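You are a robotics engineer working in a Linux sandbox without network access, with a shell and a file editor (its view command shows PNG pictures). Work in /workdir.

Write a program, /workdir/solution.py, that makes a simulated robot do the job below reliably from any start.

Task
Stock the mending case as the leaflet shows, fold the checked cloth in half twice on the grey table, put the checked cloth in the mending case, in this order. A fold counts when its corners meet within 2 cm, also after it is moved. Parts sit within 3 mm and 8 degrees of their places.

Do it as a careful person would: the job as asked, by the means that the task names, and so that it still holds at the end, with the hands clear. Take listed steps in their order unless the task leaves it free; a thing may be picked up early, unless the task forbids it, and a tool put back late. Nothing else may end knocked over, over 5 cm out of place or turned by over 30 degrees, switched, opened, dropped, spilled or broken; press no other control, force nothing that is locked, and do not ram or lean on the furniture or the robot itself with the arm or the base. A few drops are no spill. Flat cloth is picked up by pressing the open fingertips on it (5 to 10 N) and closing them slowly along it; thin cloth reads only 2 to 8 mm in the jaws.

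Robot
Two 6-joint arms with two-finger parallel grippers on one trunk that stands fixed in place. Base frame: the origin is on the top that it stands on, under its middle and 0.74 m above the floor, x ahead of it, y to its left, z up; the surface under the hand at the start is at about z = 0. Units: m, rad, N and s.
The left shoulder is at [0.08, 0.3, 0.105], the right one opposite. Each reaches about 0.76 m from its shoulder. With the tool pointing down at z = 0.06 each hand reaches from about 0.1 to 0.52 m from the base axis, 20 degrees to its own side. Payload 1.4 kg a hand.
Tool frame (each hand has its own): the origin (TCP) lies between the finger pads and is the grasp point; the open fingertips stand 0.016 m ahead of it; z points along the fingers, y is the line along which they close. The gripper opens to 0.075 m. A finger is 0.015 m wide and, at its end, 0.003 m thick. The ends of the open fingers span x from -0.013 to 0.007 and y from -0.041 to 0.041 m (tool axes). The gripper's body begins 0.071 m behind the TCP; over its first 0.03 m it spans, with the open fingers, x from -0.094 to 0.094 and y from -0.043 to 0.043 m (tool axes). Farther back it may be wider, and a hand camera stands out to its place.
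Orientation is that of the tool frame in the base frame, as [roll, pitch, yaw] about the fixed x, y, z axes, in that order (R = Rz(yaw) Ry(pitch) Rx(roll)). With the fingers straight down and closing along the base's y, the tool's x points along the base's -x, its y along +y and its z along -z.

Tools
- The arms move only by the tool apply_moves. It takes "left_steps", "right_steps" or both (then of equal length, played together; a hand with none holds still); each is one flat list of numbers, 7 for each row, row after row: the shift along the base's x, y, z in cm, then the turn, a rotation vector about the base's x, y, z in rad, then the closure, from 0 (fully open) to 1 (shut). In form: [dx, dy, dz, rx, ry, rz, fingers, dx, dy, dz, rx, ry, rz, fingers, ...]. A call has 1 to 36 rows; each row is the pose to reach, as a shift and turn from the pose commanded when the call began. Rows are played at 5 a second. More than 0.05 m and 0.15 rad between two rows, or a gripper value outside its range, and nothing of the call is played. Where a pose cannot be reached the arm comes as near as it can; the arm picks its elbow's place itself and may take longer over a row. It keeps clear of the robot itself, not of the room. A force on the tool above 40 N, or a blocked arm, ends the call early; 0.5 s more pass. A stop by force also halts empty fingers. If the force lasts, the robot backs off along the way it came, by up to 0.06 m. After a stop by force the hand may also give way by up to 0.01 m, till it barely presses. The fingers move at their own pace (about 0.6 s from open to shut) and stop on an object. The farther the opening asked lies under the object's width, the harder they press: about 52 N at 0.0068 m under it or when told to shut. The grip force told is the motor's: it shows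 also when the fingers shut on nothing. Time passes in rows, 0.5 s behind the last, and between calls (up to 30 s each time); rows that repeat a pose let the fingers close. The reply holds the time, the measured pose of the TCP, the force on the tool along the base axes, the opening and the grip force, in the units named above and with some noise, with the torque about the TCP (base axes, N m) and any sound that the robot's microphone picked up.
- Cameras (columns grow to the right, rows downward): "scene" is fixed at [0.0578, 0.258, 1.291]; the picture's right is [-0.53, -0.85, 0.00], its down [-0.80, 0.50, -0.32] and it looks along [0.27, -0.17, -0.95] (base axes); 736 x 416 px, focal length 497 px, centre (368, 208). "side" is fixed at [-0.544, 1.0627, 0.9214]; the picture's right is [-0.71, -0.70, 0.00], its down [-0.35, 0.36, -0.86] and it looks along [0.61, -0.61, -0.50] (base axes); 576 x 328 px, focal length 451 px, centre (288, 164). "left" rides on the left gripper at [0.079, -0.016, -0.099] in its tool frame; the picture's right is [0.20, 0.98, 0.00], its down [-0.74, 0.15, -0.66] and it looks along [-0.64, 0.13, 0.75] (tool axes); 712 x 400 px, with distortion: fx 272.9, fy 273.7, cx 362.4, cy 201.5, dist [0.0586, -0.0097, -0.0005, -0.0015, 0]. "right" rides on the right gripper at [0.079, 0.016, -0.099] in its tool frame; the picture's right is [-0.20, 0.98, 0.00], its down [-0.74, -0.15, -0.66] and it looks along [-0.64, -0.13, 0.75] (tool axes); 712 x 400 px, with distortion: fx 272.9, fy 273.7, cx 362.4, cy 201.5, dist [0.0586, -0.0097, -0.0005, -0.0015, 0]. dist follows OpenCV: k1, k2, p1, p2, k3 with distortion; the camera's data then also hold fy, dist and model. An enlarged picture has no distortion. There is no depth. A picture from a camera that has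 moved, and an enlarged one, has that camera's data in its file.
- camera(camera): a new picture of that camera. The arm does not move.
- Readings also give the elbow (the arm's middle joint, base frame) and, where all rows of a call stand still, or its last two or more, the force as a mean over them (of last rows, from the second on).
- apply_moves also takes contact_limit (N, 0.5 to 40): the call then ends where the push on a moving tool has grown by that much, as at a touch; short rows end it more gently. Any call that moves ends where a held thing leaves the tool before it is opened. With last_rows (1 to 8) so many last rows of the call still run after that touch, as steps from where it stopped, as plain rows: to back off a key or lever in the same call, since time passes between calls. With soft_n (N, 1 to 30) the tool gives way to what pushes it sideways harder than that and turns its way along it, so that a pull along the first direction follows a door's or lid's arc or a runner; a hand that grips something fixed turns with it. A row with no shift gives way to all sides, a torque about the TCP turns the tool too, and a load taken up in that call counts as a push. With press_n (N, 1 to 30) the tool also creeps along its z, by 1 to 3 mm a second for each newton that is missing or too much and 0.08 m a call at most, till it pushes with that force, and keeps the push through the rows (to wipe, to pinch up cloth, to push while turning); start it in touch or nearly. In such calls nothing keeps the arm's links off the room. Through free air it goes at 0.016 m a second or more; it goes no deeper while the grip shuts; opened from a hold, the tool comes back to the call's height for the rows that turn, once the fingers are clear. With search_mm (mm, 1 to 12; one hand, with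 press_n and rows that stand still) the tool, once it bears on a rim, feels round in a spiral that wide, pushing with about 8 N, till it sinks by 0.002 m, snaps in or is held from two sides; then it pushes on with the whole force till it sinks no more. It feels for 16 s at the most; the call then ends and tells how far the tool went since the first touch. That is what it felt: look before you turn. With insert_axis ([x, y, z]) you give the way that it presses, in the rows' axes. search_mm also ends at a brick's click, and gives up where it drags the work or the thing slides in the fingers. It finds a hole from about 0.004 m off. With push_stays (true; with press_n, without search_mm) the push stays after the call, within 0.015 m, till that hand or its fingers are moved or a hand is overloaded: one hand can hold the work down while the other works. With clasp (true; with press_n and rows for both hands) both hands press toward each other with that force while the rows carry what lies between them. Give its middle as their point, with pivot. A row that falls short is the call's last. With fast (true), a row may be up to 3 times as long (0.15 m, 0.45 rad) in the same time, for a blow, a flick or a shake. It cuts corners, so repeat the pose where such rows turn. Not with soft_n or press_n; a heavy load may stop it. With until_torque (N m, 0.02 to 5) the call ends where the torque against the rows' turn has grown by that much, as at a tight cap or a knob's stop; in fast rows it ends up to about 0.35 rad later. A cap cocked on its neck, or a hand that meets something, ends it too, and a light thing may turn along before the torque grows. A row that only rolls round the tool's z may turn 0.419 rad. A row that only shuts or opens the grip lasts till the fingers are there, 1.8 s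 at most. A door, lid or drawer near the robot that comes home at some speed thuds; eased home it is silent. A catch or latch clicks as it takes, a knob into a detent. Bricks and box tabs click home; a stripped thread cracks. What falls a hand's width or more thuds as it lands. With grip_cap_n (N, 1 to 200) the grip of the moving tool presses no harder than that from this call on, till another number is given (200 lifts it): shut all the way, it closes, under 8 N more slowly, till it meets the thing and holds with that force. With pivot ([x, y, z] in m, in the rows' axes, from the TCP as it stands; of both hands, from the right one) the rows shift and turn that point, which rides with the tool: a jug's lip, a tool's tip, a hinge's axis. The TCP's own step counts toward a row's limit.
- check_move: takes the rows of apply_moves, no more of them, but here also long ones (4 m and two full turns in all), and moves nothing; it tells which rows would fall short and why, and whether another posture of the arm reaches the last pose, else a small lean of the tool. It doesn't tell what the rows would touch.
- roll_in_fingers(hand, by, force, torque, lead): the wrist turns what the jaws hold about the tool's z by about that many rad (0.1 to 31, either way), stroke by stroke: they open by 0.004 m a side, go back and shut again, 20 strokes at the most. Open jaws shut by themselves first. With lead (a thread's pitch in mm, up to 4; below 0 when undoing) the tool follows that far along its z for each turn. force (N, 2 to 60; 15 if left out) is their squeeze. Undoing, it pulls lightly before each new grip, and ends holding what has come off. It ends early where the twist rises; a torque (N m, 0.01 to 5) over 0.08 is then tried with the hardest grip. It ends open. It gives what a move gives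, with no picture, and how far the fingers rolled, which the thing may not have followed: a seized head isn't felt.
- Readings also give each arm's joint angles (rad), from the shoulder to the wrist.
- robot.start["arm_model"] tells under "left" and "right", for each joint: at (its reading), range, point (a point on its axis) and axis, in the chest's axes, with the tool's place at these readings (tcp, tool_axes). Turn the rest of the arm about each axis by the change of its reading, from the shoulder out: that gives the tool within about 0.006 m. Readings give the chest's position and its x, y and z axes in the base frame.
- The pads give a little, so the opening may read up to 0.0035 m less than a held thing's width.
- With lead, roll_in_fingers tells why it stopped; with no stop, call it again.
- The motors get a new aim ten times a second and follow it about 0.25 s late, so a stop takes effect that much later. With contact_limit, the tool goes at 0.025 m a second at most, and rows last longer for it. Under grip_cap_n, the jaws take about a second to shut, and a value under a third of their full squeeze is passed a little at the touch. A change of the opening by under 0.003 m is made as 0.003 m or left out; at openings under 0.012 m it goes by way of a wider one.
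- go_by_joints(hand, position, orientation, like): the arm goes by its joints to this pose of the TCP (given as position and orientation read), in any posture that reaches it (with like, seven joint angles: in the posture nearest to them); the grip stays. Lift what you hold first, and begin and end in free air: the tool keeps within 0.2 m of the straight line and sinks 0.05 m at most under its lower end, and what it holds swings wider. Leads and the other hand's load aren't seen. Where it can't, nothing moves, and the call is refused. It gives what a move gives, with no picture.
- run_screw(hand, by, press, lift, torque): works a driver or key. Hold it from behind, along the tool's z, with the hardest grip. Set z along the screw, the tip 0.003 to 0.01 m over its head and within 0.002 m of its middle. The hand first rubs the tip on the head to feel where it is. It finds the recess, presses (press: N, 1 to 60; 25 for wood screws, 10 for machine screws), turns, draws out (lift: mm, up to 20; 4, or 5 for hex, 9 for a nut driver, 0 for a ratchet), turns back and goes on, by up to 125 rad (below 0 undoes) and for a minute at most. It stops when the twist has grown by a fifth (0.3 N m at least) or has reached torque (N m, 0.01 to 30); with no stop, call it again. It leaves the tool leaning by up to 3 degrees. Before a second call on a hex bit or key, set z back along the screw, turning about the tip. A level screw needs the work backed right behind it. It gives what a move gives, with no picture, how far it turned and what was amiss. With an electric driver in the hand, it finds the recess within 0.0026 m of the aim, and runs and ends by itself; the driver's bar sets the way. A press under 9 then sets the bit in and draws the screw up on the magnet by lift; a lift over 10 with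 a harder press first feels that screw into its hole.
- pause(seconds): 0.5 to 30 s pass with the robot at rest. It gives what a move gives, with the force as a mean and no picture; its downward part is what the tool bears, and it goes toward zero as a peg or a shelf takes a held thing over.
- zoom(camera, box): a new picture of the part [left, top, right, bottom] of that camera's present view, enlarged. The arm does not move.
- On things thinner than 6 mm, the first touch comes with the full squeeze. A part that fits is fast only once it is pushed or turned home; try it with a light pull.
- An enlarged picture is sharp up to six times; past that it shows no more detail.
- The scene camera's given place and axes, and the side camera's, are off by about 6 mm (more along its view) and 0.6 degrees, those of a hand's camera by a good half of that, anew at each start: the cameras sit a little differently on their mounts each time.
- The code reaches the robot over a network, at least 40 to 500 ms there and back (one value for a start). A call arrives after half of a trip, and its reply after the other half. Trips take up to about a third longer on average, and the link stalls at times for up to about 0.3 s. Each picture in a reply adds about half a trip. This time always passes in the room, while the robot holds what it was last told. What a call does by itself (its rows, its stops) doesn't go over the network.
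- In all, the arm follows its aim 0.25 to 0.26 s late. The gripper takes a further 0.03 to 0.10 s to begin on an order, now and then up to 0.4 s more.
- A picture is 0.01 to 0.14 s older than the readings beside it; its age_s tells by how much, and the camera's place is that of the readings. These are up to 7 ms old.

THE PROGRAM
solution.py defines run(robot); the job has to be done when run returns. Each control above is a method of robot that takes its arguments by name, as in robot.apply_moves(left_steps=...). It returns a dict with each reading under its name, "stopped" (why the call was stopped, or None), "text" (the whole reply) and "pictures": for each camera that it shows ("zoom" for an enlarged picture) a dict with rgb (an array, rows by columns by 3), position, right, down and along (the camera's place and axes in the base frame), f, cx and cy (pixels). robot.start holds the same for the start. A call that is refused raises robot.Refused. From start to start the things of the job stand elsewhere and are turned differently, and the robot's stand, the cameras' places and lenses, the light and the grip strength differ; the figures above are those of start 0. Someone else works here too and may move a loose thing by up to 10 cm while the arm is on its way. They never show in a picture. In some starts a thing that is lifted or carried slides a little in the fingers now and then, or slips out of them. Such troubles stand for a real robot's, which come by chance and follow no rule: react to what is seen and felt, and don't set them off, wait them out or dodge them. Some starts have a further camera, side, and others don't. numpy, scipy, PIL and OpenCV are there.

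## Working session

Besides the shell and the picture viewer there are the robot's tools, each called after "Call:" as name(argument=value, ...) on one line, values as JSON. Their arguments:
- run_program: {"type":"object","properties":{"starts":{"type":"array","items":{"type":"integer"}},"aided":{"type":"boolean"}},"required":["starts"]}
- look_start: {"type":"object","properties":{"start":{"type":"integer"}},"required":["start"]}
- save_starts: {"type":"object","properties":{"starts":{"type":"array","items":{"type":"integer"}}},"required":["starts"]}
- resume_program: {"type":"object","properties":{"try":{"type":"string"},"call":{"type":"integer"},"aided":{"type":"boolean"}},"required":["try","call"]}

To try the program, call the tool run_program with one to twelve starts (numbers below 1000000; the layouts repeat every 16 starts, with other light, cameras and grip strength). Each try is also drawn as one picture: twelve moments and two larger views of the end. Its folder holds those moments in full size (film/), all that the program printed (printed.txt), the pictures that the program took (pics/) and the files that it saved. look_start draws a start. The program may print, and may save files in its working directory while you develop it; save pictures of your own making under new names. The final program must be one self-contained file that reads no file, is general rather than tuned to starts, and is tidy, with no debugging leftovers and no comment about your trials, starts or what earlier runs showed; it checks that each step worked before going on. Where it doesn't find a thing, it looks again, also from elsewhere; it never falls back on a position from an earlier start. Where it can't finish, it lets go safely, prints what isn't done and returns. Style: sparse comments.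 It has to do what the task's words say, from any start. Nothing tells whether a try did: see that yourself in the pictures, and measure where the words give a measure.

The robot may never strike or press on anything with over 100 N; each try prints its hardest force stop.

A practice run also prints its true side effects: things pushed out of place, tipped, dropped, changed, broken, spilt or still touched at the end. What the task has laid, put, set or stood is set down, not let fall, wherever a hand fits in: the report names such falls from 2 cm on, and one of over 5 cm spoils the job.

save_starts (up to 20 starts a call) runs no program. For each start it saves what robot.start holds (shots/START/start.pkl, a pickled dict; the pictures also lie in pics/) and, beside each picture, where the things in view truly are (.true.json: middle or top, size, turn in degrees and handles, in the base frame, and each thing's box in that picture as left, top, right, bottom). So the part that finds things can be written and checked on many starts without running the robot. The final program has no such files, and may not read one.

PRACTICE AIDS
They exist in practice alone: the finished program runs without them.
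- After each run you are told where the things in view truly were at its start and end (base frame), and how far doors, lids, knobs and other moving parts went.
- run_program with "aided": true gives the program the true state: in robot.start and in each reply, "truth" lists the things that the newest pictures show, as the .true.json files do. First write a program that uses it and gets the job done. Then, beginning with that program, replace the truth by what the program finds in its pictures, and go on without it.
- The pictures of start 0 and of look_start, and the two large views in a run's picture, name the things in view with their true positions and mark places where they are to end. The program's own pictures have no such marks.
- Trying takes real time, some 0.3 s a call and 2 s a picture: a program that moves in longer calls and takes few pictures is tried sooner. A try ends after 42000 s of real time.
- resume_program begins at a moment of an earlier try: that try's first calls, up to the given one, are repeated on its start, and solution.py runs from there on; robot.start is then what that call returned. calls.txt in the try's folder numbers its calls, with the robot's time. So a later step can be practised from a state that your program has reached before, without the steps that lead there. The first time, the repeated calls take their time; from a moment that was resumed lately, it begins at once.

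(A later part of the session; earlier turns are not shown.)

Call:
run_program(starts=[0,13,29,6,45,61,2,77,93,9,109,125], aided=true)

```text
start 0: the program ran to its end; ended at 601 s after 297 calls; force stops 0; side effects: none; picture: runs/146_start0/film.png
truly, at the start (base frame, m): cotton spool middle [0.608, -0.289, 0.017], turned -85.0 degrees; cotton spool middle [0.57, -0.341, 0.017], turned -99.0 degrees; cotton spool middle [0.171, -0.197, 0.017], turned 55.0 degrees; cotton spool middle [0.337, -0.315, 0.017], turned 88.0 degrees; cotton spool middle [0.617, -0.213, 0.017], turned -111.0 degrees; pin pot middle [0.293, -0.381, 0.013], turned 149.0 degrees; thimble middle [0.333, -0.47, 0.011], turned -112.0 degrees; needle tube middle [0.398, -0.299, 0.031], turned 33.0 degrees; tape measure middle [0.475, -0.467, 0.008], turned -158.0 degrees; checked cloth middle [0.386, 0.232, 0.001], its own corners [[0.227, 0.417, 0.002], [0.205, 0.084, 0.001], [0.536, 0.055, 0.001], [0.559, 0.388, 0.001]], 100% lying open; grey table top [0.348, 0.08, 0.0], turned -90.0 degrees; mending case top [0.441, -0.142, 0.005], turned -90.0 degrees; mending case middle [0.398, -0.142, 0.017], turned -90.0 degrees; mending kit leaflet middle [0.647, 0.203, 0.143], turned -90.0 degrees
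truly, at the end (base frame, m): cotton spool middle [0.608, -0.289, 0.017], turned -85.0 degrees; cotton spool middle [0.57, -0.341, 0.017], turned -99.0 degrees; cotton spool middle [0.171, -0.197, 0.017], turned 55.0 degrees; cotton spool middle [0.337, -0.315, 0.017], turned 88.0 degrees; cotton spool middle [0.617, -0.213, 0.017], turned -111.0 degrees; pin pot middle [0.293, -0.381, 0.013], turned 149.0 degrees; thimble middle [0.333, -0.47, 0.011], turned -112.0 degrees; needle tube middle [0.398, -0.299, 0.031], turned 33.0 degrees; tape measure middle [0.475, -0.467, 0.008], turned -158.0 degrees; checked cloth middle [0.451, -0.163, 0.01], its own corners [[0.376, -0.093, 0.02], [0.377, -0.091, 0.007], [0.38, -0.087, 0.007], [0.383, -0.092, 0.012]], 25% lying open; grey table top [0.348, 0.08, 0.0], turned -90.0 degrees; mending case top [0.441, -0.142, 0.005], turned -90.0 degrees; mending case middle [0.398, -0.142, 0.017], turned -90.0 degrees; mending kit leaflet middle [0.647, 0.203, 0.143], turned -90.0 degrees

start 13: the program ran to its end; ended at 473 s after 280 calls; force stops 0; side effects: none; picture: runs/146_start13/film.png
truly, at the start (base frame, m): cotton spool middle [0.056, -0.473, 0.017], turned -27.0 degrees; cotton spool middle [0.288, -0.62, 0.017], turned 107.0 degrees; cotton spool middle [0.468, -0.498, 0.017], turned 150.0 degrees; cotton spool middle [0.14, -0.47, 0.017], turned 128.0 degrees; cotton spool middle [0.198, -0.545, 0.017], turned -156.0 degrees; pin pot middle [0.396, -0.567, 0.013], turned 113.0 degrees; thimble middle [0.585, -0.343, 0.011], turned 150.0 degrees; needle tube middle [0.487, -0.581, 0.031], turned -117.0 degrees; tape measure middle [0.256, -0.475, 0.008], turned 70.0 degrees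; checked cloth middle [0.334, 0.066, 0.001], its own corners [[0.168, 0.244, 0.002], [0.159, -0.089, 0.001], [0.491, -0.105, 0.001], [0.5, 0.229, 0.001]], 100% lying open; grey table top [0.298, -0.07, 0.0], turned -90.0 degrees; mending case top [0.391, -0.292, 0.005], turned -90.0 degrees; mending kit leaflet middle [0.613, 0.055, 0.143], turned -87.0 degrees
truly, at the end (base frame, m): cotton spool middle [0.056, -0.473, 0.017], turned -27.0 degrees; cotton spool middle [0.288, -0.62, 0.017], turned 107.0 degrees; cotton spool middle [0.468, -0.498, 0.017], turned 150.0 degrees; cotton spool middle [0.198, -0.545, 0.017], turned -156.0 degrees; pin pot middle [0.396, -0.567, 0.013], turned 113.0 degrees; thimble middle [0.585, -0.343, 0.011], turned 150.0 degrees; needle tube middle [0.487, -0.581, 0.031], turned -117.0 degrees; tape measure middle [0.256, -0.475, 0.008], turned 70.0 degrees; checked cloth middle [0.399, -0.292, 0.01], its own corners [[0.324, -0.216, 0.011], [0.324, -0.229, 0.006], [0.33, -0.219, 0.006], [0.338, -0.203, 0.01]], 26% lying open; grey table top [0.298, -0.07, 0.0], turned -90.0 degrees; mending case top [0.391, -0.292, 0.005], turned -90.0 degrees; mending kit leaflet middle [0.613, 0.055, 0.143], turned -87.0 degrees

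start 29: the program ran to its end; ended at 437 s after 266 calls; force stops 0; side effects: none; picture: runs/146_start29/film.png
truly, at the start (base frame, m): cotton spool middle [0.056, -0.473, 0.017], turned -27.0 degrees; cotton spool middle [0.288, -0.62, 0.017], turned 107.0 degrees; cotton spool middle [0.468, -0.498, 0.017], turned 150.0 degrees; cotton spool middle [0.14, -0.47, 0.017], turned 128.0 degrees; cotton spool middle [0.198, -0.545, 0.017], turned -156.0 degrees; pin pot middle [0.396, -0.567, 0.013], turned 113.0 degrees; thimble middle [0.585, -0.343, 0.011], turned 150.0 degrees; needle tube middle [0.487, -0.581, 0.031], turned -117.0 degrees; tape measure middle [0.256, -0.475, 0.008], turned 70.0 degrees; checked cloth middle [0.334, 0.066, 0.001], its own corners [[0.168, 0.244, 0.002], [0.159, -0.089, 0.001], [0.491, -0.105, 0.001], [0.5, 0.229, 0.001]], 100% lying open; grey table top [0.298, -0.07, 0.0], turned -90.0 degrees; mending case top [0.391, -0.292, 0.005], turned -90.0 degrees; mending kit leaflet middle [0.613, 0.055, 0.143], turned -87.0 degrees
truly, at the end (base frame, m): cotton spool middle [0.056, -0.473, 0.017], turned -27.0 degrees; cotton spool middle [0.288, -0.62, 0.017], turned 107.0 degrees; cotton spool middle [0.468, -0.498, 0.017], turned 150.0 degrees; cotton spool middle [0.14, -0.47, 0.017], turned 128.0 degrees; cotton spool middle [0.198, -0.545, 0.017], turned -156.0 degrees; pin pot middle [0.396, -0.567, 0.013], turned 113.0 degrees; thimble middle [0.585, -0.343, 0.011], turned 150.0 degrees; needle tube middle [0.487, -0.581, 0.031], turned -117.0 degrees; tape measure middle [0.256, -0.475, 0.008], turned 70.0 degrees; checked cloth middle [0.4, -0.294, 0.01], its own corners [[0.331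, -0.228, 0.013], [0.322, -0.222, 0.006], [0.326, -0.216, 0.006], [0.326, -0.221, 0.019]], 27% lying open; grey table top [0.298, -0.07, 0.0], turned -90.0 degrees; mending case top [0.391, -0.292, 0.005], turned -90.0 degrees; mending kit leaflet middle [0.613, 0.055, 0.143], turned -87.0 degrees; mending case middle [0.348, -0.292, 0.017], turned -90.0 degrees

start 6: the program ran to its end; ended at 689 s after 463 calls; force stops 0; side effects: none; picture: runs/146_start6/film.png
truly, at the start (base frame, m): cotton spool middle [0.381, -0.362, 0.017], turned -148.0 degrees; cotton spool middle [0.199, -0.219, 0.017], turned 176.0 degrees; cotton spool middle [0.358, -0.48, 0.017], turned -150.0 degrees; cotton spool middle [0.137, -0.377, 0.017], turned 28.0 degrees; cotton spool middle [0.444, -0.449, 0.017], turned 179.0 degrees; pin pot middle [0.237, -0.303, 0.013], turned 19.0 degrees; thimble middle [0.129, -0.243, 0.011], turned -41.0 degrees; needle tube middle [0.496, -0.3, 0.031], turned -67.0 degrees; tape measure middle [0.555, -0.318, 0.008], turned -37.0 degrees; checked cloth middle [0.4, 0.235, 0.001], its own corners [[0.222, 0.401, 0.002], [0.237, 0.067, 0.001], [0.569, 0.076, 0.001], [0.554, 0.409, 0.001]], 100% lying open; grey table top [0.348, 0.08, 0.0], turned -90.0 degrees; mending case top [0.441, -0.142, 0.005], turned -90.0 degrees; mending case middle [0.398, -0.142, 0.017], turned -90.0 degrees; mending kit leaflet middle [0.666, 0.253, 0.143], turned -89.0 degrees
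truly, at the end (base frame, m): cotton spool middle [0.381, -0.362, 0.017], turned -148.0 degrees; cotton spool middle [0.199, -0.219, 0.017], turned 176.0 degrees; cotton spool middle [0.358, -0.48, 0.017], turned -150.0 degrees; cotton spool middle [0.137, -0.377, 0.017], turned 28.0 degrees; pin pot middle [0.237, -0.303, 0.013], turned 19.0 degrees; thimble middle [0.129, -0.243, 0.011], turned -41.0 degrees; needle tube middle [0.496, -0.3, 0.031], turned -67.0 degrees; tape measure middle [0.555, -0.318, 0.008], turned -37.0 degrees; checked cloth middle [0.441, -0.125, 0.01], its own corners [[0.375, -0.053, 0.01], [0.391, -0.045, 0.006], [0.398, -0.032, 0.015], [0.4, -0.064, 0.022]], 28% lying open; grey table top [0.348, 0.08, 0.0], turned -90.0 degrees; mending case top [0.441, -0.142, 0.005], turned -90.0 degrees

start 45: the program ran to its end; ended at 443 s after 269 calls; force stops 0; side effects: none; picture: runs/146_start45/film.png
truly, at the start (base frame, m): cotton spool middle [0.056, -0.473, 0.017], turned -27.0 degrees; cotton spool middle [0.288, -0.62, 0.017], turned 107.0 degrees; cotton spool middle [0.468, -0.498, 0.017], turned 150.0 degrees; cotton spool middle [0.14, -0.47, 0.017], turned 128.0 degrees; cotton spool middle [0.198, -0.545, 0.017], turned -156.0 degrees; pin pot middle [0.396, -0.567, 0.013], turned 113.0 degrees; thimble middle [0.585, -0.343, 0.011], turned 150.0 degrees; needle tube middle [0.487, -0.581, 0.031], turned -117.0 degrees; tape measure middle [0.256, -0.475, 0.008], turned 70.0 degrees; checked cloth middle [0.334, 0.066, 0.001], its own corners [[0.168, 0.244, 0.002], [0.159, -0.089, 0.001], [0.491, -0.105, 0.001], [0.5, 0.229, 0.001]], 100% lying open; grey table top [0.298, -0.07, 0.0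], turned -90.0 degrees; mending case top [0.391, -0.292, 0.005], turned -90.0 degrees; mending kit leaflet middle [0.613, 0.055, 0.143], turned -87.0 degrees
truly, at the end (base frame, m): cotton spool middle [0.056, -0.473, 0.017], turned -27.0 degrees; cotton spool middle [0.288, -0.62, 0.017], turned 107.0 degrees; cotton spool middle [0.468, -0.498, 0.017], turned 150.0 degrees; cotton spool middle [0.198, -0.545, 0.017], turned -156.0 degrees; pin pot middle [0.396, -0.567, 0.013], turned 113.0 degrees; thimble middle [0.585, -0.343, 0.011], turned 150.0 degrees; needle tube middle [0.487, -0.581, 0.031], turned -117.0 degrees; tape measure middle [0.256, -0.475, 0.008], turned 70.0 degrees; checked cloth middle [0.389, -0.292, 0.01], its own corners [[0.318, -0.211, 0.014], [0.316, -0.224, 0.007], [0.326, -0.213, 0.006], [0.319, -0.213, 0.006]], 26% lying open; grey table top [0.298, -0.07, 0.0], turned -90.0 degrees; mending case top [0.391, -0.292, 0.005], turned -90.0 degrees; mending kit leaflet middle [0.613, 0.055, 0.143], turned -87.0 degrees

start 61: the program ran to its end; ended at 476 s after 284 calls; force stops 0; side effects: none; picture: runs/146_start61/film.png
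truly, at the start (base frame, m): cotton spool middle [0.056, -0.473, 0.017], turned -27.0 degrees; cotton spool middle [0.288, -0.62, 0.017], turned 107.0 degrees; cotton spool middle [0.468, -0.498, 0.017], turned 150.0 degrees; cotton spool middle [0.14, -0.47, 0.017], turned 128.0 degrees; cotton spool middle [0.198, -0.545, 0.017], turned -156.0 degrees; pin pot middle [0.396, -0.567, 0.013], turned 113.0 degrees; thimble middle [0.585, -0.343, 0.011], turned 150.0 degrees; needle tube middle [0.487, -0.581, 0.031], turned -117.0 degrees; tape measure middle [0.256, -0.475, 0.008], turned 70.0 degrees; checked cloth middle [0.334, 0.066, 0.001], its own corners [[0.168, 0.244, 0.002], [0.159, -0.089, 0.001], [0.491, -0.105, 0.001], [0.5, 0.229, 0.001]], 100% lying open; grey table top [0.298, -0.07, 0.0], turned -90.0 degrees; mending case top [0.391, -0.292, 0.005], turned -90.0 degrees; mending kit leaflet middle [0.613, 0.055, 0.143], turned -87.0 degrees
truly, at the end (base frame, m): cotton spool middle [0.056, -0.473, 0.017], turned -27.0 degrees; cotton spool middle [0.288, -0.62, 0.017], turned 107.0 degrees; cotton spool middle [0.468, -0.498, 0.017], turned 150.0 degrees; cotton spool middle [0.14, -0.47, 0.017], turned 128.0 degrees; cotton spool middle [0.198, -0.545, 0.017], turned -156.0 degrees; pin pot middle [0.396, -0.567, 0.013], turned 113.0 degrees; thimble middle [0.585, -0.343, 0.011], turned 150.0 degrees; needle tube middle [0.487, -0.581, 0.031], turned -117.0 degrees; tape measure middle [0.256, -0.475, 0.008], turned 70.0 degrees; checked cloth middle [0.409, -0.305, 0.01], its own corners [[0.336, -0.235, 0.008], [0.337, -0.222, 0.008], [0.343, -0.227, 0.008], [0.35, -0.229, 0.011]], 26% lying open; grey table top [0.298, -0.07, 0.0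], turned -90.0 degrees; mending case top [0.391, -0.292, 0.005], turned -90.0 degrees; mending kit leaflet middle [0.613, 0.055, 0.143], turned -87.0 degrees; mending case middle [0.348, -0.292, 0.017], turned -90.0 degrees

start 2: the program ran to its end; ended at 488 s after 314 calls; force stops 0; side effects: none; picture: runs/146_start2/film.png
truly, at the start (base frame, m): cotton spool middle [0.306, -0.59, 0.017], turned 42.0 degrees; cotton spool middle [0.118, -0.582, 0.017], turned -128.0 degrees; cotton spool middle [0.396, -0.587, 0.017], turned -150.0 degrees; cotton spool middle [-0.015, -0.398, 0.017], turned 23.0 degrees; cotton spool middle [0.114, -0.524, 0.017], turned 66.0 degrees; pin pot middle [0.403, -0.642, 0.013], turned 72.0 degrees; thimble middle [0.24, -0.616, 0.011], turned 137.0 degrees; needle tube middle [0.537, -0.478, 0.031], turned -17.0 degrees; tape measure middle [0.127, -0.659, 0.008], turned 171.0 degrees; checked cloth middle [0.277, -0.04, 0.001], its own corners [[0.059, 0.07, 0.002], [0.166, -0.246, 0.001], [0.483, -0.146, 0.001], [0.377, 0.17, 0.001]], 100% lying open; grey table top [0.298, -0.17, 0.0], turned -90.0 degrees; mending case top [0.391, -0.392, 0.005], turned -90.0 degrees; mending case middle [0.348, -0.392, 0.017], turned -90.0 degrees; mending kit leaflet middle [0.613, -0.023, 0.143], turned -88.0 degrees
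truly, at the end (base frame, m): cotton spool middle [0.306, -0.59, 0.017], turned 42.0 degrees; cotton spool middle [0.118, -0.582, 0.017], turned -128.0 degrees; cotton spool middle [0.396, -0.587, 0.017], turned -150.0 degrees; cotton spool middle [-0.015, -0.398, 0.017], turned 23.0 degrees; cotton spool middle [0.114, -0.524, 0.017], turned 66.0 degrees; pin pot middle [0.403, -0.642, 0.013], turned 72.0 degrees; thimble middle [0.24, -0.616, 0.011], turned 137.0 degrees; needle tube middle [0.537, -0.478, 0.031], turned -17.0 degrees; tape measure middle [0.127, -0.659, 0.008], turned 171.0 degrees; checked cloth middle [0.406, -0.397, 0.01], its own corners [[0.333, -0.324, 0.012], [0.339, -0.322, 0.006], [0.342, -0.316, 0.006], [0.338, -0.32, 0.007]], 27% lying open; grey table top [0.298, -0.17, 0.0], turned -90.0 degrees; mending case top [0.391, -0.392, 0.005], turned -90.0 degrees; mending kit leaflet middle [0.613, -0.023, 0.143], turned -88.0 degrees; mending case middle [0.348, -0.392, 0.017], turned -90.0 degrees

start 77: the program ran to its end; ended at 450 s after 293 calls; force stops 0; side effects: none; picture: runs/146_start77/film.png
truly, at the start (base frame, m): cotton spool middle [0.056, -0.473, 0.017], turned -27.0 degrees; cotton spool middle [0.288, -0.62, 0.017], turned 107.0 degrees; cotton spool middle [0.468, -0.498, 0.017], turned 150.0 degrees; cotton spool middle [0.14, -0.47, 0.017], turned 128.0 degrees; cotton spool middle [0.198, -0.545, 0.017], turned -156.0 degrees; pin pot middle [0.396, -0.567, 0.013], turned 113.0 degrees; thimble middle [0.585, -0.343, 0.011], turned 150.0 degrees; needle tube middle [0.487, -0.581, 0.031], turned -117.0 degrees; tape measure middle [0.256, -0.475, 0.008], turned 70.0 degrees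; checked cloth middle [0.334, 0.066, 0.001], its own corners [[0.168, 0.244, 0.002], [0.159, -0.089, 0.001], [0.491, -0.105, 0.001], [0.5, 0.229, 0.001]], 100% lying open; grey table top [0.298, -0.07, 0.0], turned -90.0 degrees; mending case top [0.391, -0.292, 0.005], turned -90.0 degrees; mending kit leaflet middle [0.613, 0.055, 0.143], turned -87.0 degrees
truly, at the end (base frame, m): cotton spool middle [0.056, -0.473, 0.017], turned -27.0 degrees; cotton spool middle [0.288, -0.62, 0.017], turned 107.0 degrees; cotton spool middle [0.468, -0.498, 0.017], turned 150.0 degrees; cotton spool middle [0.14, -0.47, 0.017], turned 128.0 degrees; cotton spool middle [0.198, -0.545, 0.017], turned -156.0 degrees; pin pot middle [0.396, -0.567, 0.013], turned 113.0 degrees; thimble middle [0.585, -0.343, 0.011], turned 150.0 degrees; needle tube middle [0.487, -0.581, 0.031], turned -117.0 degrees; tape measure middle [0.256, -0.475, 0.008], turned 70.0 degrees; checked cloth middle [0.408, -0.301, 0.01], its own corners [[0.345, -0.224, 0.014], [0.335, -0.219, 0.006], [0.34, -0.208, 0.006], [0.34, -0.223, 0.009]], 27% lying open; grey table top [0.298, -0.07, 0.0], turned -90.0 degrees; mending case top [0.391, -0.292, 0.005], turned -90.0 degrees; mending kit leaflet middle [0.613, 0.055, 0.143], turned -87.0 degrees; mending case middle [0.348, -0.292, 0.017], turned -90.0 degrees

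start 93: the program ran to its end; ended at 548 s after 339 calls; force stops 0; side effects: none; picture: runs/146_start93/film.png
truly, at the start (base frame, m): cotton spool middle [0.056, -0.473, 0.017], turned -27.0 degrees; cotton spool middle [0.288, -0.62, 0.017], turned 107.0 degrees; cotton spool middle [0.468, -0.498, 0.017], turned 150.0 degrees; cotton spool middle [0.14, -0.47, 0.017], turned 128.0 degrees; cotton spool middle [0.198, -0.545, 0.017], turned -156.0 degrees; pin pot middle [0.396, -0.567, 0.013], turned 113.0 degrees; thimble middle [0.585, -0.343, 0.011], turned 150.0 degrees; needle tube middle [0.487, -0.581, 0.031], turned -117.0 degrees; tape measure middle [0.256, -0.475, 0.008], turned 70.0 degrees; checked cloth middle [0.334, 0.066, 0.001], its own corners [[0.168, 0.244, 0.002], [0.159, -0.089, 0.001], [0.491, -0.105, 0.001], [0.5, 0.229, 0.001]], 100% lying open; grey table top [0.298, -0.07, 0.0], turned -90.0 degrees; mending case top [0.391, -0.292, 0.005], turned -90.0 degrees; mending kit leaflet middle [0.613, 0.055, 0.143], turned -87.0 degrees
truly, at the end (base frame, m): cotton spool middle [0.056, -0.473, 0.017], turned -27.0 degrees; cotton spool middle [0.288, -0.62, 0.017], turned 107.0 degrees; cotton spool middle [0.468, -0.498, 0.017], turned 150.0 degrees; cotton spool middle [0.14, -0.47, 0.017], turned 128.0 degrees; cotton spool middle [0.198, -0.545, 0.017], turned -156.0 degrees; pin pot middle [0.396, -0.567, 0.013], turned 113.0 degrees; thimble middle [0.585, -0.343, 0.011], turned 150.0 degrees; needle tube middle [0.487, -0.581, 0.031], turned -117.0 degrees; tape measure middle [0.256, -0.475, 0.008], turned 70.0 degrees; checked cloth middle [0.388, -0.285, 0.01], its own corners [[0.31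, -0.212, 0.016], [0.324, -0.202, 0.007], [0.329, -0.204, 0.008], [0.318, -0.211, 0.007]], 27% lying open; grey table top [0.298, -0.07, 0.0], turned -90.0 degrees; mending case top [0.391, -0.292, 0.005], turned -90.0 degrees; mending kit leaflet middle [0.613, 0.055, 0.143], turned -87.0 degrees

start 9: the program ran to its end; ended at 482 s after 262 calls; force stops 0; side effects: none; picture: runs/146_start9/film.png
truly, at the start (base frame, m): cotton spool middle [0.367, -0.557, 0.017], turned -92.0 degrees; cotton spool middle [0.422, -0.606, 0.017], turned 103.0 degrees; cotton spool middle [0.454, -0.67, 0.017], turned 170.0 degrees; cotton spool middle [0.14, -0.508, 0.017], turned 2.0 degrees; cotton spool middle [0.188, -0.489, 0.017], turned 12.0 degrees; pin pot middle [0.661, -0.443, 0.013], turned 84.0 degrees; thimble middle [0.395, -0.515, 0.011], turned 91.0 degrees; needle tube middle [0.45, -0.559, 0.031], turned -173.0 degrees; tape measure middle [0.298, -0.525, 0.008], turned -175.0 degrees; checked cloth middle [0.336, 0.042, 0.001], its own corners [[0.105, 0.118, 0.002], [0.256, -0.179, 0.001], [0.555, -0.034, 0.001], [0.404, 0.264, 0.001]], 100% lying open; grey table top [0.348, -0.12, 0.0], turned -90.0 degrees; mending case top [0.441, -0.342, 0.005], turned -90.0 degrees; mending kit leaflet middle [0.66, 0.069, 0.143], turned -92.0 degrees; mending case middle [0.398, -0.342, 0.017], turned -90.0 degrees
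truly, at the end (base frame, m): cotton spool middle [0.367, -0.557, 0.017], turned -92.0 degrees; cotton spool middle [0.422, -0.606, 0.017], turned 103.0 degrees; cotton spool middle [0.454, -0.67, 0.017], turned 170.0 degrees; cotton spool middle [0.14, -0.508, 0.017], turned 2.0 degrees; cotton spool middle [0.188, -0.489, 0.017], turned 12.0 degrees; pin pot middle [0.661, -0.443, 0.013], turned 84.0 degrees; thimble middle [0.395, -0.515, 0.011], turned 91.0 degrees; needle tube middle [0.45, -0.559, 0.031], turned -173.0 degrees; tape measure middle [0.298, -0.525, 0.008], turned -175.0 degrees; checked cloth middle [0.449, -0.34, 0.011], its own corners [[0.377, -0.265, 0.016], [0.38, -0.267, 0.006], [0.385, -0.263, 0.007], [0.38, -0.265, 0.009]], 26% lying open; grey table top [0.348, -0.12, 0.0], turned -90.0 degrees; mending case top [0.441, -0.342, 0.005], turned -90.0 degrees; mending kit leaflet middle [0.66, 0.069, 0.143], turned -92.0 degrees; mending case middle [0.398, -0.342, 0.017], turned -90.0 degrees

start 109: the program ran to its end; ended at 399 s after 255 calls; force stops 0; side effects: none; picture: runs/146_start109/film.png
truly, at the start (base frame, m): cotton spool middle [0.056, -0.473, 0.017], turned -27.0 degrees; cotton spool middle [0.288, -0.62, 0.017], turned 107.0 degrees; cotton spool middle [0.468, -0.498, 0.017], turned 150.0 degrees; cotton spool middle [0.14, -0.47, 0.017], turned 128.0 degrees; cotton spool middle [0.198, -0.545, 0.017], turned -156.0 degrees; pin pot middle [0.396, -0.567, 0.013], turned 113.0 degrees; thimble middle [0.585, -0.343, 0.011], turned 150.0 degrees; needle tube middle [0.487, -0.581, 0.031], turned -117.0 degrees; tape measure middle [0.256, -0.475, 0.008], turned 70.0 degrees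; checked cloth middle [0.334, 0.066, 0.001], its own corners [[0.168, 0.244, 0.002], [0.159, -0.089, 0.001], [0.491, -0.105, 0.001], [0.5, 0.229, 0.001]], 100% lying open; grey table top [0.298, -0.07, 0.0], turned -90.0 degrees; mending case top [0.391, -0.292, 0.005], turned -90.0 degrees; mending kit leaflet middle [0.613, 0.055, 0.143], turned -87.0 degrees
truly, at the end (base frame, m): cotton spool middle [0.056, -0.473, 0.017], turned -27.0 degrees; cotton spool middle [0.288, -0.62, 0.017], turned 107.0 degrees; cotton spool middle [0.468, -0.498, 0.017], turned 150.0 degrees; cotton spool middle [0.14, -0.47, 0.017], turned 128.0 degrees; cotton spool middle [0.198, -0.545, 0.017], turned -156.0 degrees; pin pot middle [0.396, -0.567, 0.013], turned 113.0 degrees; thimble middle [0.585, -0.343, 0.011], turned 150.0 degrees; needle tube middle [0.487, -0.581, 0.031], turned -117.0 degrees; tape measure middle [0.256, -0.475, 0.008], turned 70.0 degrees; checked cloth middle [0.41, -0.303, 0.009], its own corners [[0.349, -0.216, 0.019], [0.34, -0.228, 0.006], [0.343, -0.219, 0.006], [0.346, -0.212, 0.012]], 27% lying open; grey table top [0.298, -0.07, 0.0], turned -90.0 degrees; mending case top [0.391, -0.292, 0.005], turned -90.0 degrees; mending kit leaflet middle [0.613, 0.055, 0.143], turned -87.0 degrees; mending case middle [0.348, -0.292, 0.017], turned -90.0 degrees

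start 125: the program ran to its end; ended at 476 s after 302 calls; force stops 0; side effects: none; picture: runs/146_start125/film.png
truly, at the start (base frame, m): cotton spool middle [0.056, -0.473, 0.017], turned -27.0 degrees; cotton spool middle [0.288, -0.62, 0.017], turned 107.0 degrees; cotton spool middle [0.468, -0.498, 0.017], turned 150.0 degrees; cotton spool middle [0.14, -0.47, 0.017], turned 128.0 degrees; cotton spool middle [0.198, -0.545, 0.017], turned -156.0 degrees; pin pot middle [0.396, -0.567, 0.013], turned 113.0 degrees; thimble middle [0.585, -0.343, 0.011], turned 150.0 degrees; needle tube middle [0.487, -0.581, 0.031], turned -117.0 degrees; tape measure middle [0.256, -0.475, 0.008], turned 70.0 degrees; checked cloth middle [0.334, 0.066, 0.001], its own corners [[0.168, 0.244, 0.002], [0.159, -0.089, 0.001], [0.491, -0.105, 0.001], [0.5, 0.229, 0.001]], 100% lying open; grey table top [0.298, -0.07, 0.0], turned -90.0 degrees; mending case top [0.391, -0.292, 0.005], turned -90.0 degrees; mending kit leaflet middle [0.613, 0.055, 0.143], turned -87.0 degrees; mending case middle [0.348, -0.292, 0.017], turned -90.0 degrees
truly, at the end (base frame, m): cotton spool middle [0.056, -0.473, 0.017], turned -27.0 degrees; cotton spool middle [0.288, -0.62, 0.017], turned 107.0 degrees; cotton spool middle [0.468, -0.498, 0.017], turned 150.0 degrees; cotton spool middle [0.14, -0.47, 0.017], turned 128.0 degrees; cotton spool middle [0.198, -0.545, 0.017], turned -156.0 degrees; pin pot middle [0.396, -0.567, 0.013], turned 113.0 degrees; thimble middle [0.585, -0.343, 0.011], turned 150.0 degrees; needle tube middle [0.487, -0.581, 0.031], turned -117.0 degrees; tape measure middle [0.256, -0.475, 0.008], turned 70.0 degrees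; checked cloth middle [0.394, -0.286, 0.01], its own corners [[0.319, -0.213, 0.012], [0.324, -0.216, 0.006], [0.327, -0.207, 0.006], [0.329, -0.209, 0.008]], 27% lying open; grey table top [0.298, -0.07, 0.0], turned -90.0 degrees; mending case top [0.391, -0.292, 0.005], turned -90.0 degrees; mending kit leaflet middle [0.613, 0.055, 0.143], turned -87.0 degrees
```

```bash
cd /workdir; ./g1 146 600; python3 f5.py 146; grep -h stripes runs/146*/log.txt | cut -d' ' -f5- | sort | uniq -c
```

```text
== 146_start0 None
0:3,2,13 3:3,2,10 M14 s0.84 e0,-5 m9,-3;0:3,-2,14 3:2,3,11 M15 s0.84 e-2,-2 m6,1;0:0,-5,13 3:1,1,6 M14 s0.73 e0,-3 m13,-2;TRAY;0:5,-2,13 3:6,4,6 M15 s0.72 e0,-3 m7,1;0:4,-3,13 3:3,4,5 M15 s0.64 e-1,-2 m11,-1;
== 146_start109 None
0:-9,7,14 3:-13,3,5 M21 s0.86 e-2,-4 m-1,4;0:-7,10,12 3:-13,5,9 M20 s0.78 e-2,-3 m2,7;0:-9,7,10 3:-13,3,6 M19 s0.82 e-1,-4 m2,2;TRAY;0:-8,7,15 3:-12,5,8 M21 s0.82 e-2,-1 m1,5;0:-8,7,13 3:-12,3,6 M20 s0.82 e-3,0 m1,6;
== 146_start125 None
0:5,-5,10 3:-2,-3,8 M14 s0.83 e1,-3 m13,-1;0:3,-7,10 3:-4,-4,8 M14 s0.86 e-1,-3 m8,0;0:-2,-13,4 3:-4,-5,2 M16 s0.87 e0,-1 m6,0;0:0,-9,3 3:-3,-2,1 M11 s0.80 e-2,-6 m6,0;TRAY;0:5,-5,4 3:-1,3,3 M13 s0.81 e-2,-2 m12,-3;0:4,-4,5 3:-1,2,3 M12 s0.84 e-3,-2 m7,-3;0:2,-6,6 3:-3,3,2 M12 s0.72 e-1,0 m15,-4;
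== 146_start13 None
0:-4,6,10 3:-22,6,2 M28 s0.75 e-1,-3 m12,4;0:-4,7,11 3:-21,10,3 M28 s0.81 e-2,-5 m10,2;0:-7,4,9 3:-22,8,2 M29 s0.75 e1,-2 m15,-1;0:-10,1,5 3:-23,9,1 M30 s0.75 e-1,-3 m11,-3;TRAY;0:-4,0,7 3:-20,9,6 M29 s0.76 e-1,-2 m11,0;0:-8,-3,5 3:-21,10,4 M30 s0.82 e0,-2 m10,-4;
== 146_start2 None
0:12,-3,12 3:2,-2,12 M19 s0.81 e-3,-4 m16,-4;0:9,-2,16 3:0,-2,11 M20 s0.79 e-3,-5 m15,-2;0:6,-2,15 3:-1,-3,9 M18 s0.85 e-5,-6 m5,0;0:2,-10,9 3:-1,-3,5 M15 s0.81 e0,-1 m12,-2;0:1,-9,2 3:0,-5,1 M11 s0.83 e-4,-5 m6,1;TRAY;0:9,-8,4 3:5,-2,2 M15 s0.79 e-2,-3 m14,-2;0:5,-8,7 3:2,-3,3 M13 s0.82 e-2,-3 m12,-2;0:5,-8,8 3:2,-4,1 M13 s0.83 e-1,-3 m12,-2;0:6,-7,6 3:1,-4,1 M12 s0.83 e-3,-1 m9,1;0:6,-7,6 3:1,-2,1 M13 s0.69 e-2,-2 m18,-1;
== 146_start29 None
0:2,5,7 3:-6,1,12 M16 s0.79 e-2,-2 m8,10;0:0,4,7 3:-7,-1,10 M15 s0.77 e-2,-1 m8,10;0:-3,3,6 3:-9,-2,10 M17 s0.77 e-2,-1 m7,10;TRAY;0:11,8,8 3:2,4,14 M17 s0.75 e-2,-4 m14,9;0:7,7,9 3:1,2,13 M14 s0.80 e-2,-3 m9,8;0:9,6,7 3:2,2,13 M15 s0.75 e-2,-5 m12,7;
== 146_start45 None
0:-9,-2,11 3:-4,-3,7 M19 s0.91 e0,-4 m1,-2;0:-9,-3,9 3:-6,-3,5 M17 s0.79 e-2,-5 m5,-3;0:-9,-1,11 3:0,-3,0 M18 s0.74 e-1,-7 m1,-1;TRAY;0:-5,0,12 3:-1,-2,1 M17 s0.74 e1,-3 m7,2;0:-7,-3,8 3:-5,-2,0 M15 s0.78 e-1,-2 m6,-1;
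== 146_start6 None
0:8,-11,6 3:15,-10,3 M25 s0.72 e2,-5 m11,7;0:8,-10,0 3:15,-10,1 M24 s0.69 e0,-8 m1,10;0:4,-12,0 3:16,-11,-2 M29 s0.63 e2,-15 m9,6;the fingers did not catch the folded cloth [('persist', 2432), ('stow', 2406), ('draw_in', 2378), ('pinch_peak', 2371)];TRAY;0:26,-1,5 3:28,4,3 M33 s0.57 e-4,17 m1,27;0:31,-20,15 3:31,4,7 M45 s0.57 e28,1 m45,-6;0:16,-14,37 3:16,12,23 M43 s0.64 e57,6 m40,3;0:11,-17,1 3:19,12,8 M31 s0.68 e36,6 m16,1;stopped in row 12 (right hand): the held thing left the tool; the commanded pose is now the measured one [('persist', 2432), ('<lambda>', 2589), ('square_corners', 2348), 
== 146_start61 None
0:13,-7,10 3:-2,2,8 M19 s0.85 e-1,-2 m13,0;0:6,-8,10 3:-3,3,8 M16 s0.90 e-2,-3 m4,1;0:5,-9,10 3:-3,3,6 M15 s0.82 e-1,-2 m9,0;0:8,-6,3 3:-3,4,4 M14 s0.81 e-7,-7 m6,-2;TRAY;0:8,-1,2 3:1,8,3 M12 s0.80 e-4,-4 m5,0;0:11,-3,0 3:4,10,3 M16 s0.77 e-4,-4 m9,1;
== 146_start77 None
0:1,-1,10 3:7,-2,10 M16 s0.82 e1,-4 m12,-4;0:1,-1,11 3:5,-3,12 M16 s0.78 e0,-6 m12,-6;0:2,-1,10 3:5,-4,11 M16 s0.78 e-1,-4 m12,-4;0:1,-1,11 3:5,-3,12 M16 s0.77 e0,-7 m11,-6;0:5,1,9 3:7,0,7 M13 s0.63 e27,-3 m37,5;0:3,2,7 3:6,-1,7 M13 s0.68 e-2,-8 m10,-4;TRAY;0:6,4,9 3:5,1,7 M15 s0.72 e-2,-6 m11,0;0:10,8,8 3:9,3,3 M19 s0.62 e-1,0 m16,9;
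== 146_start9 None
0:3,2,11 3:-2,-3,12 M14 s0.83 e-3,-5 m5,1;0:1,0,9 3:-3,-4,8 M11 s0.79 e-2,-5 m6,0;0:0,-1,14 3:-2,-5,3 M15 s0.65 e-7,-6 m1,3;TRAY;0:1,-2,13 3:0,-2,4 M15 s0.76 e-2,-2 m4,1;0:0,-5,10 3:0,-2,2 M12 s0.71 e-2,-3 m8,-1;
== 146_start93 None
0:11,2,10 3:8,-9,10 M16 s0.75 e-1,-4 m12,9;0:9,3,10 3:6,-9,8 M14 s0.75 e-3,-4 m7,11;0:8,-1,10 3:8,-8,6 M14 s0.77 e0,-6 m11,4;0:5,-4,10 3:7,-9,6 M14 s0.78 e0,-5 m7,1;0:3,-9,7 3:8,-10,2 M14 s0.78 e-3,-7 m5,0;TRAY;0:11,-15,6 3:10,-10,1 M21 s0.72 e-1,-1 m11,-1;0:11,-16,7 3:9,-10,1 M22 s0.70 e-1,1 m11,-1;0:10,-16,8 3:8,-9,2 M22 s0.70 e-2,1 m12,-2;0:7,-17,6 3:7,-11,2 M20 s0.76 e-2,-2 m9,-5;0:10,-16,8 3:9,-8,0 M22 s0.68 e-5,23 m8,21;
146/0   in 24,28 dp 35,22 g3.1 shut0 4,8 3 6,18 -> z 13,10 sp 0,0 M14
146/77  in 24,28 dp 36,23 g3.2 shut0 7,8 3 9,14 -> z 11,11 sp 6,-1 M15
146/9   in 25,28 dp 36,22 g3.2 shut0 9,6 3 9,14 -> z 11,12 sp -4,-6 M13
146/109 in 26,28 dp 41,29 g3.2 shut0 6,-1 3 7,29 -> z 15,5 sp -4,-4 M20
146/125 in 26,27 dp 37,23 g3.0 shut0 3,11 3 9,18 -> z 11,9 sp -7,1 M14
146/6   in 26,27 dp 36,21 g3.5 shut0 4,12 3 2,11 -> z 6,3 sp 7,1 M24
146/61  in 26,25 dp 36,24 g2.7 shut0 3,10 3 5,25 -> z 11,9 sp -16,7 M19
146/13  in 27,26 dp 36,23 g3.2 shut0 4,9 3 5,24 -> z 10,2 sp -18,-2 M28
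146/45  in 27,28 dp 36,22 g3.5 shut0 3,-1 3 5,25 -> z 11,7 sp 5,-1 M18
146/93  in 27,29 dp 37,24 g3.2 shut0 6,8 3 7,15 -> z 10,10 sp 1,-11 M15
146/29  in 28,31 dp 35,20 g2.9 shut0 3,11 3 4,-2 -> z 7,12 sp -7,-6 M15
146/2   in 30,31 dp 33,20 g2.0 shut0 4,10 3 12,12 -> z 12,12 sp -10,0 M18
     12 stripes [-1.  1.]
```

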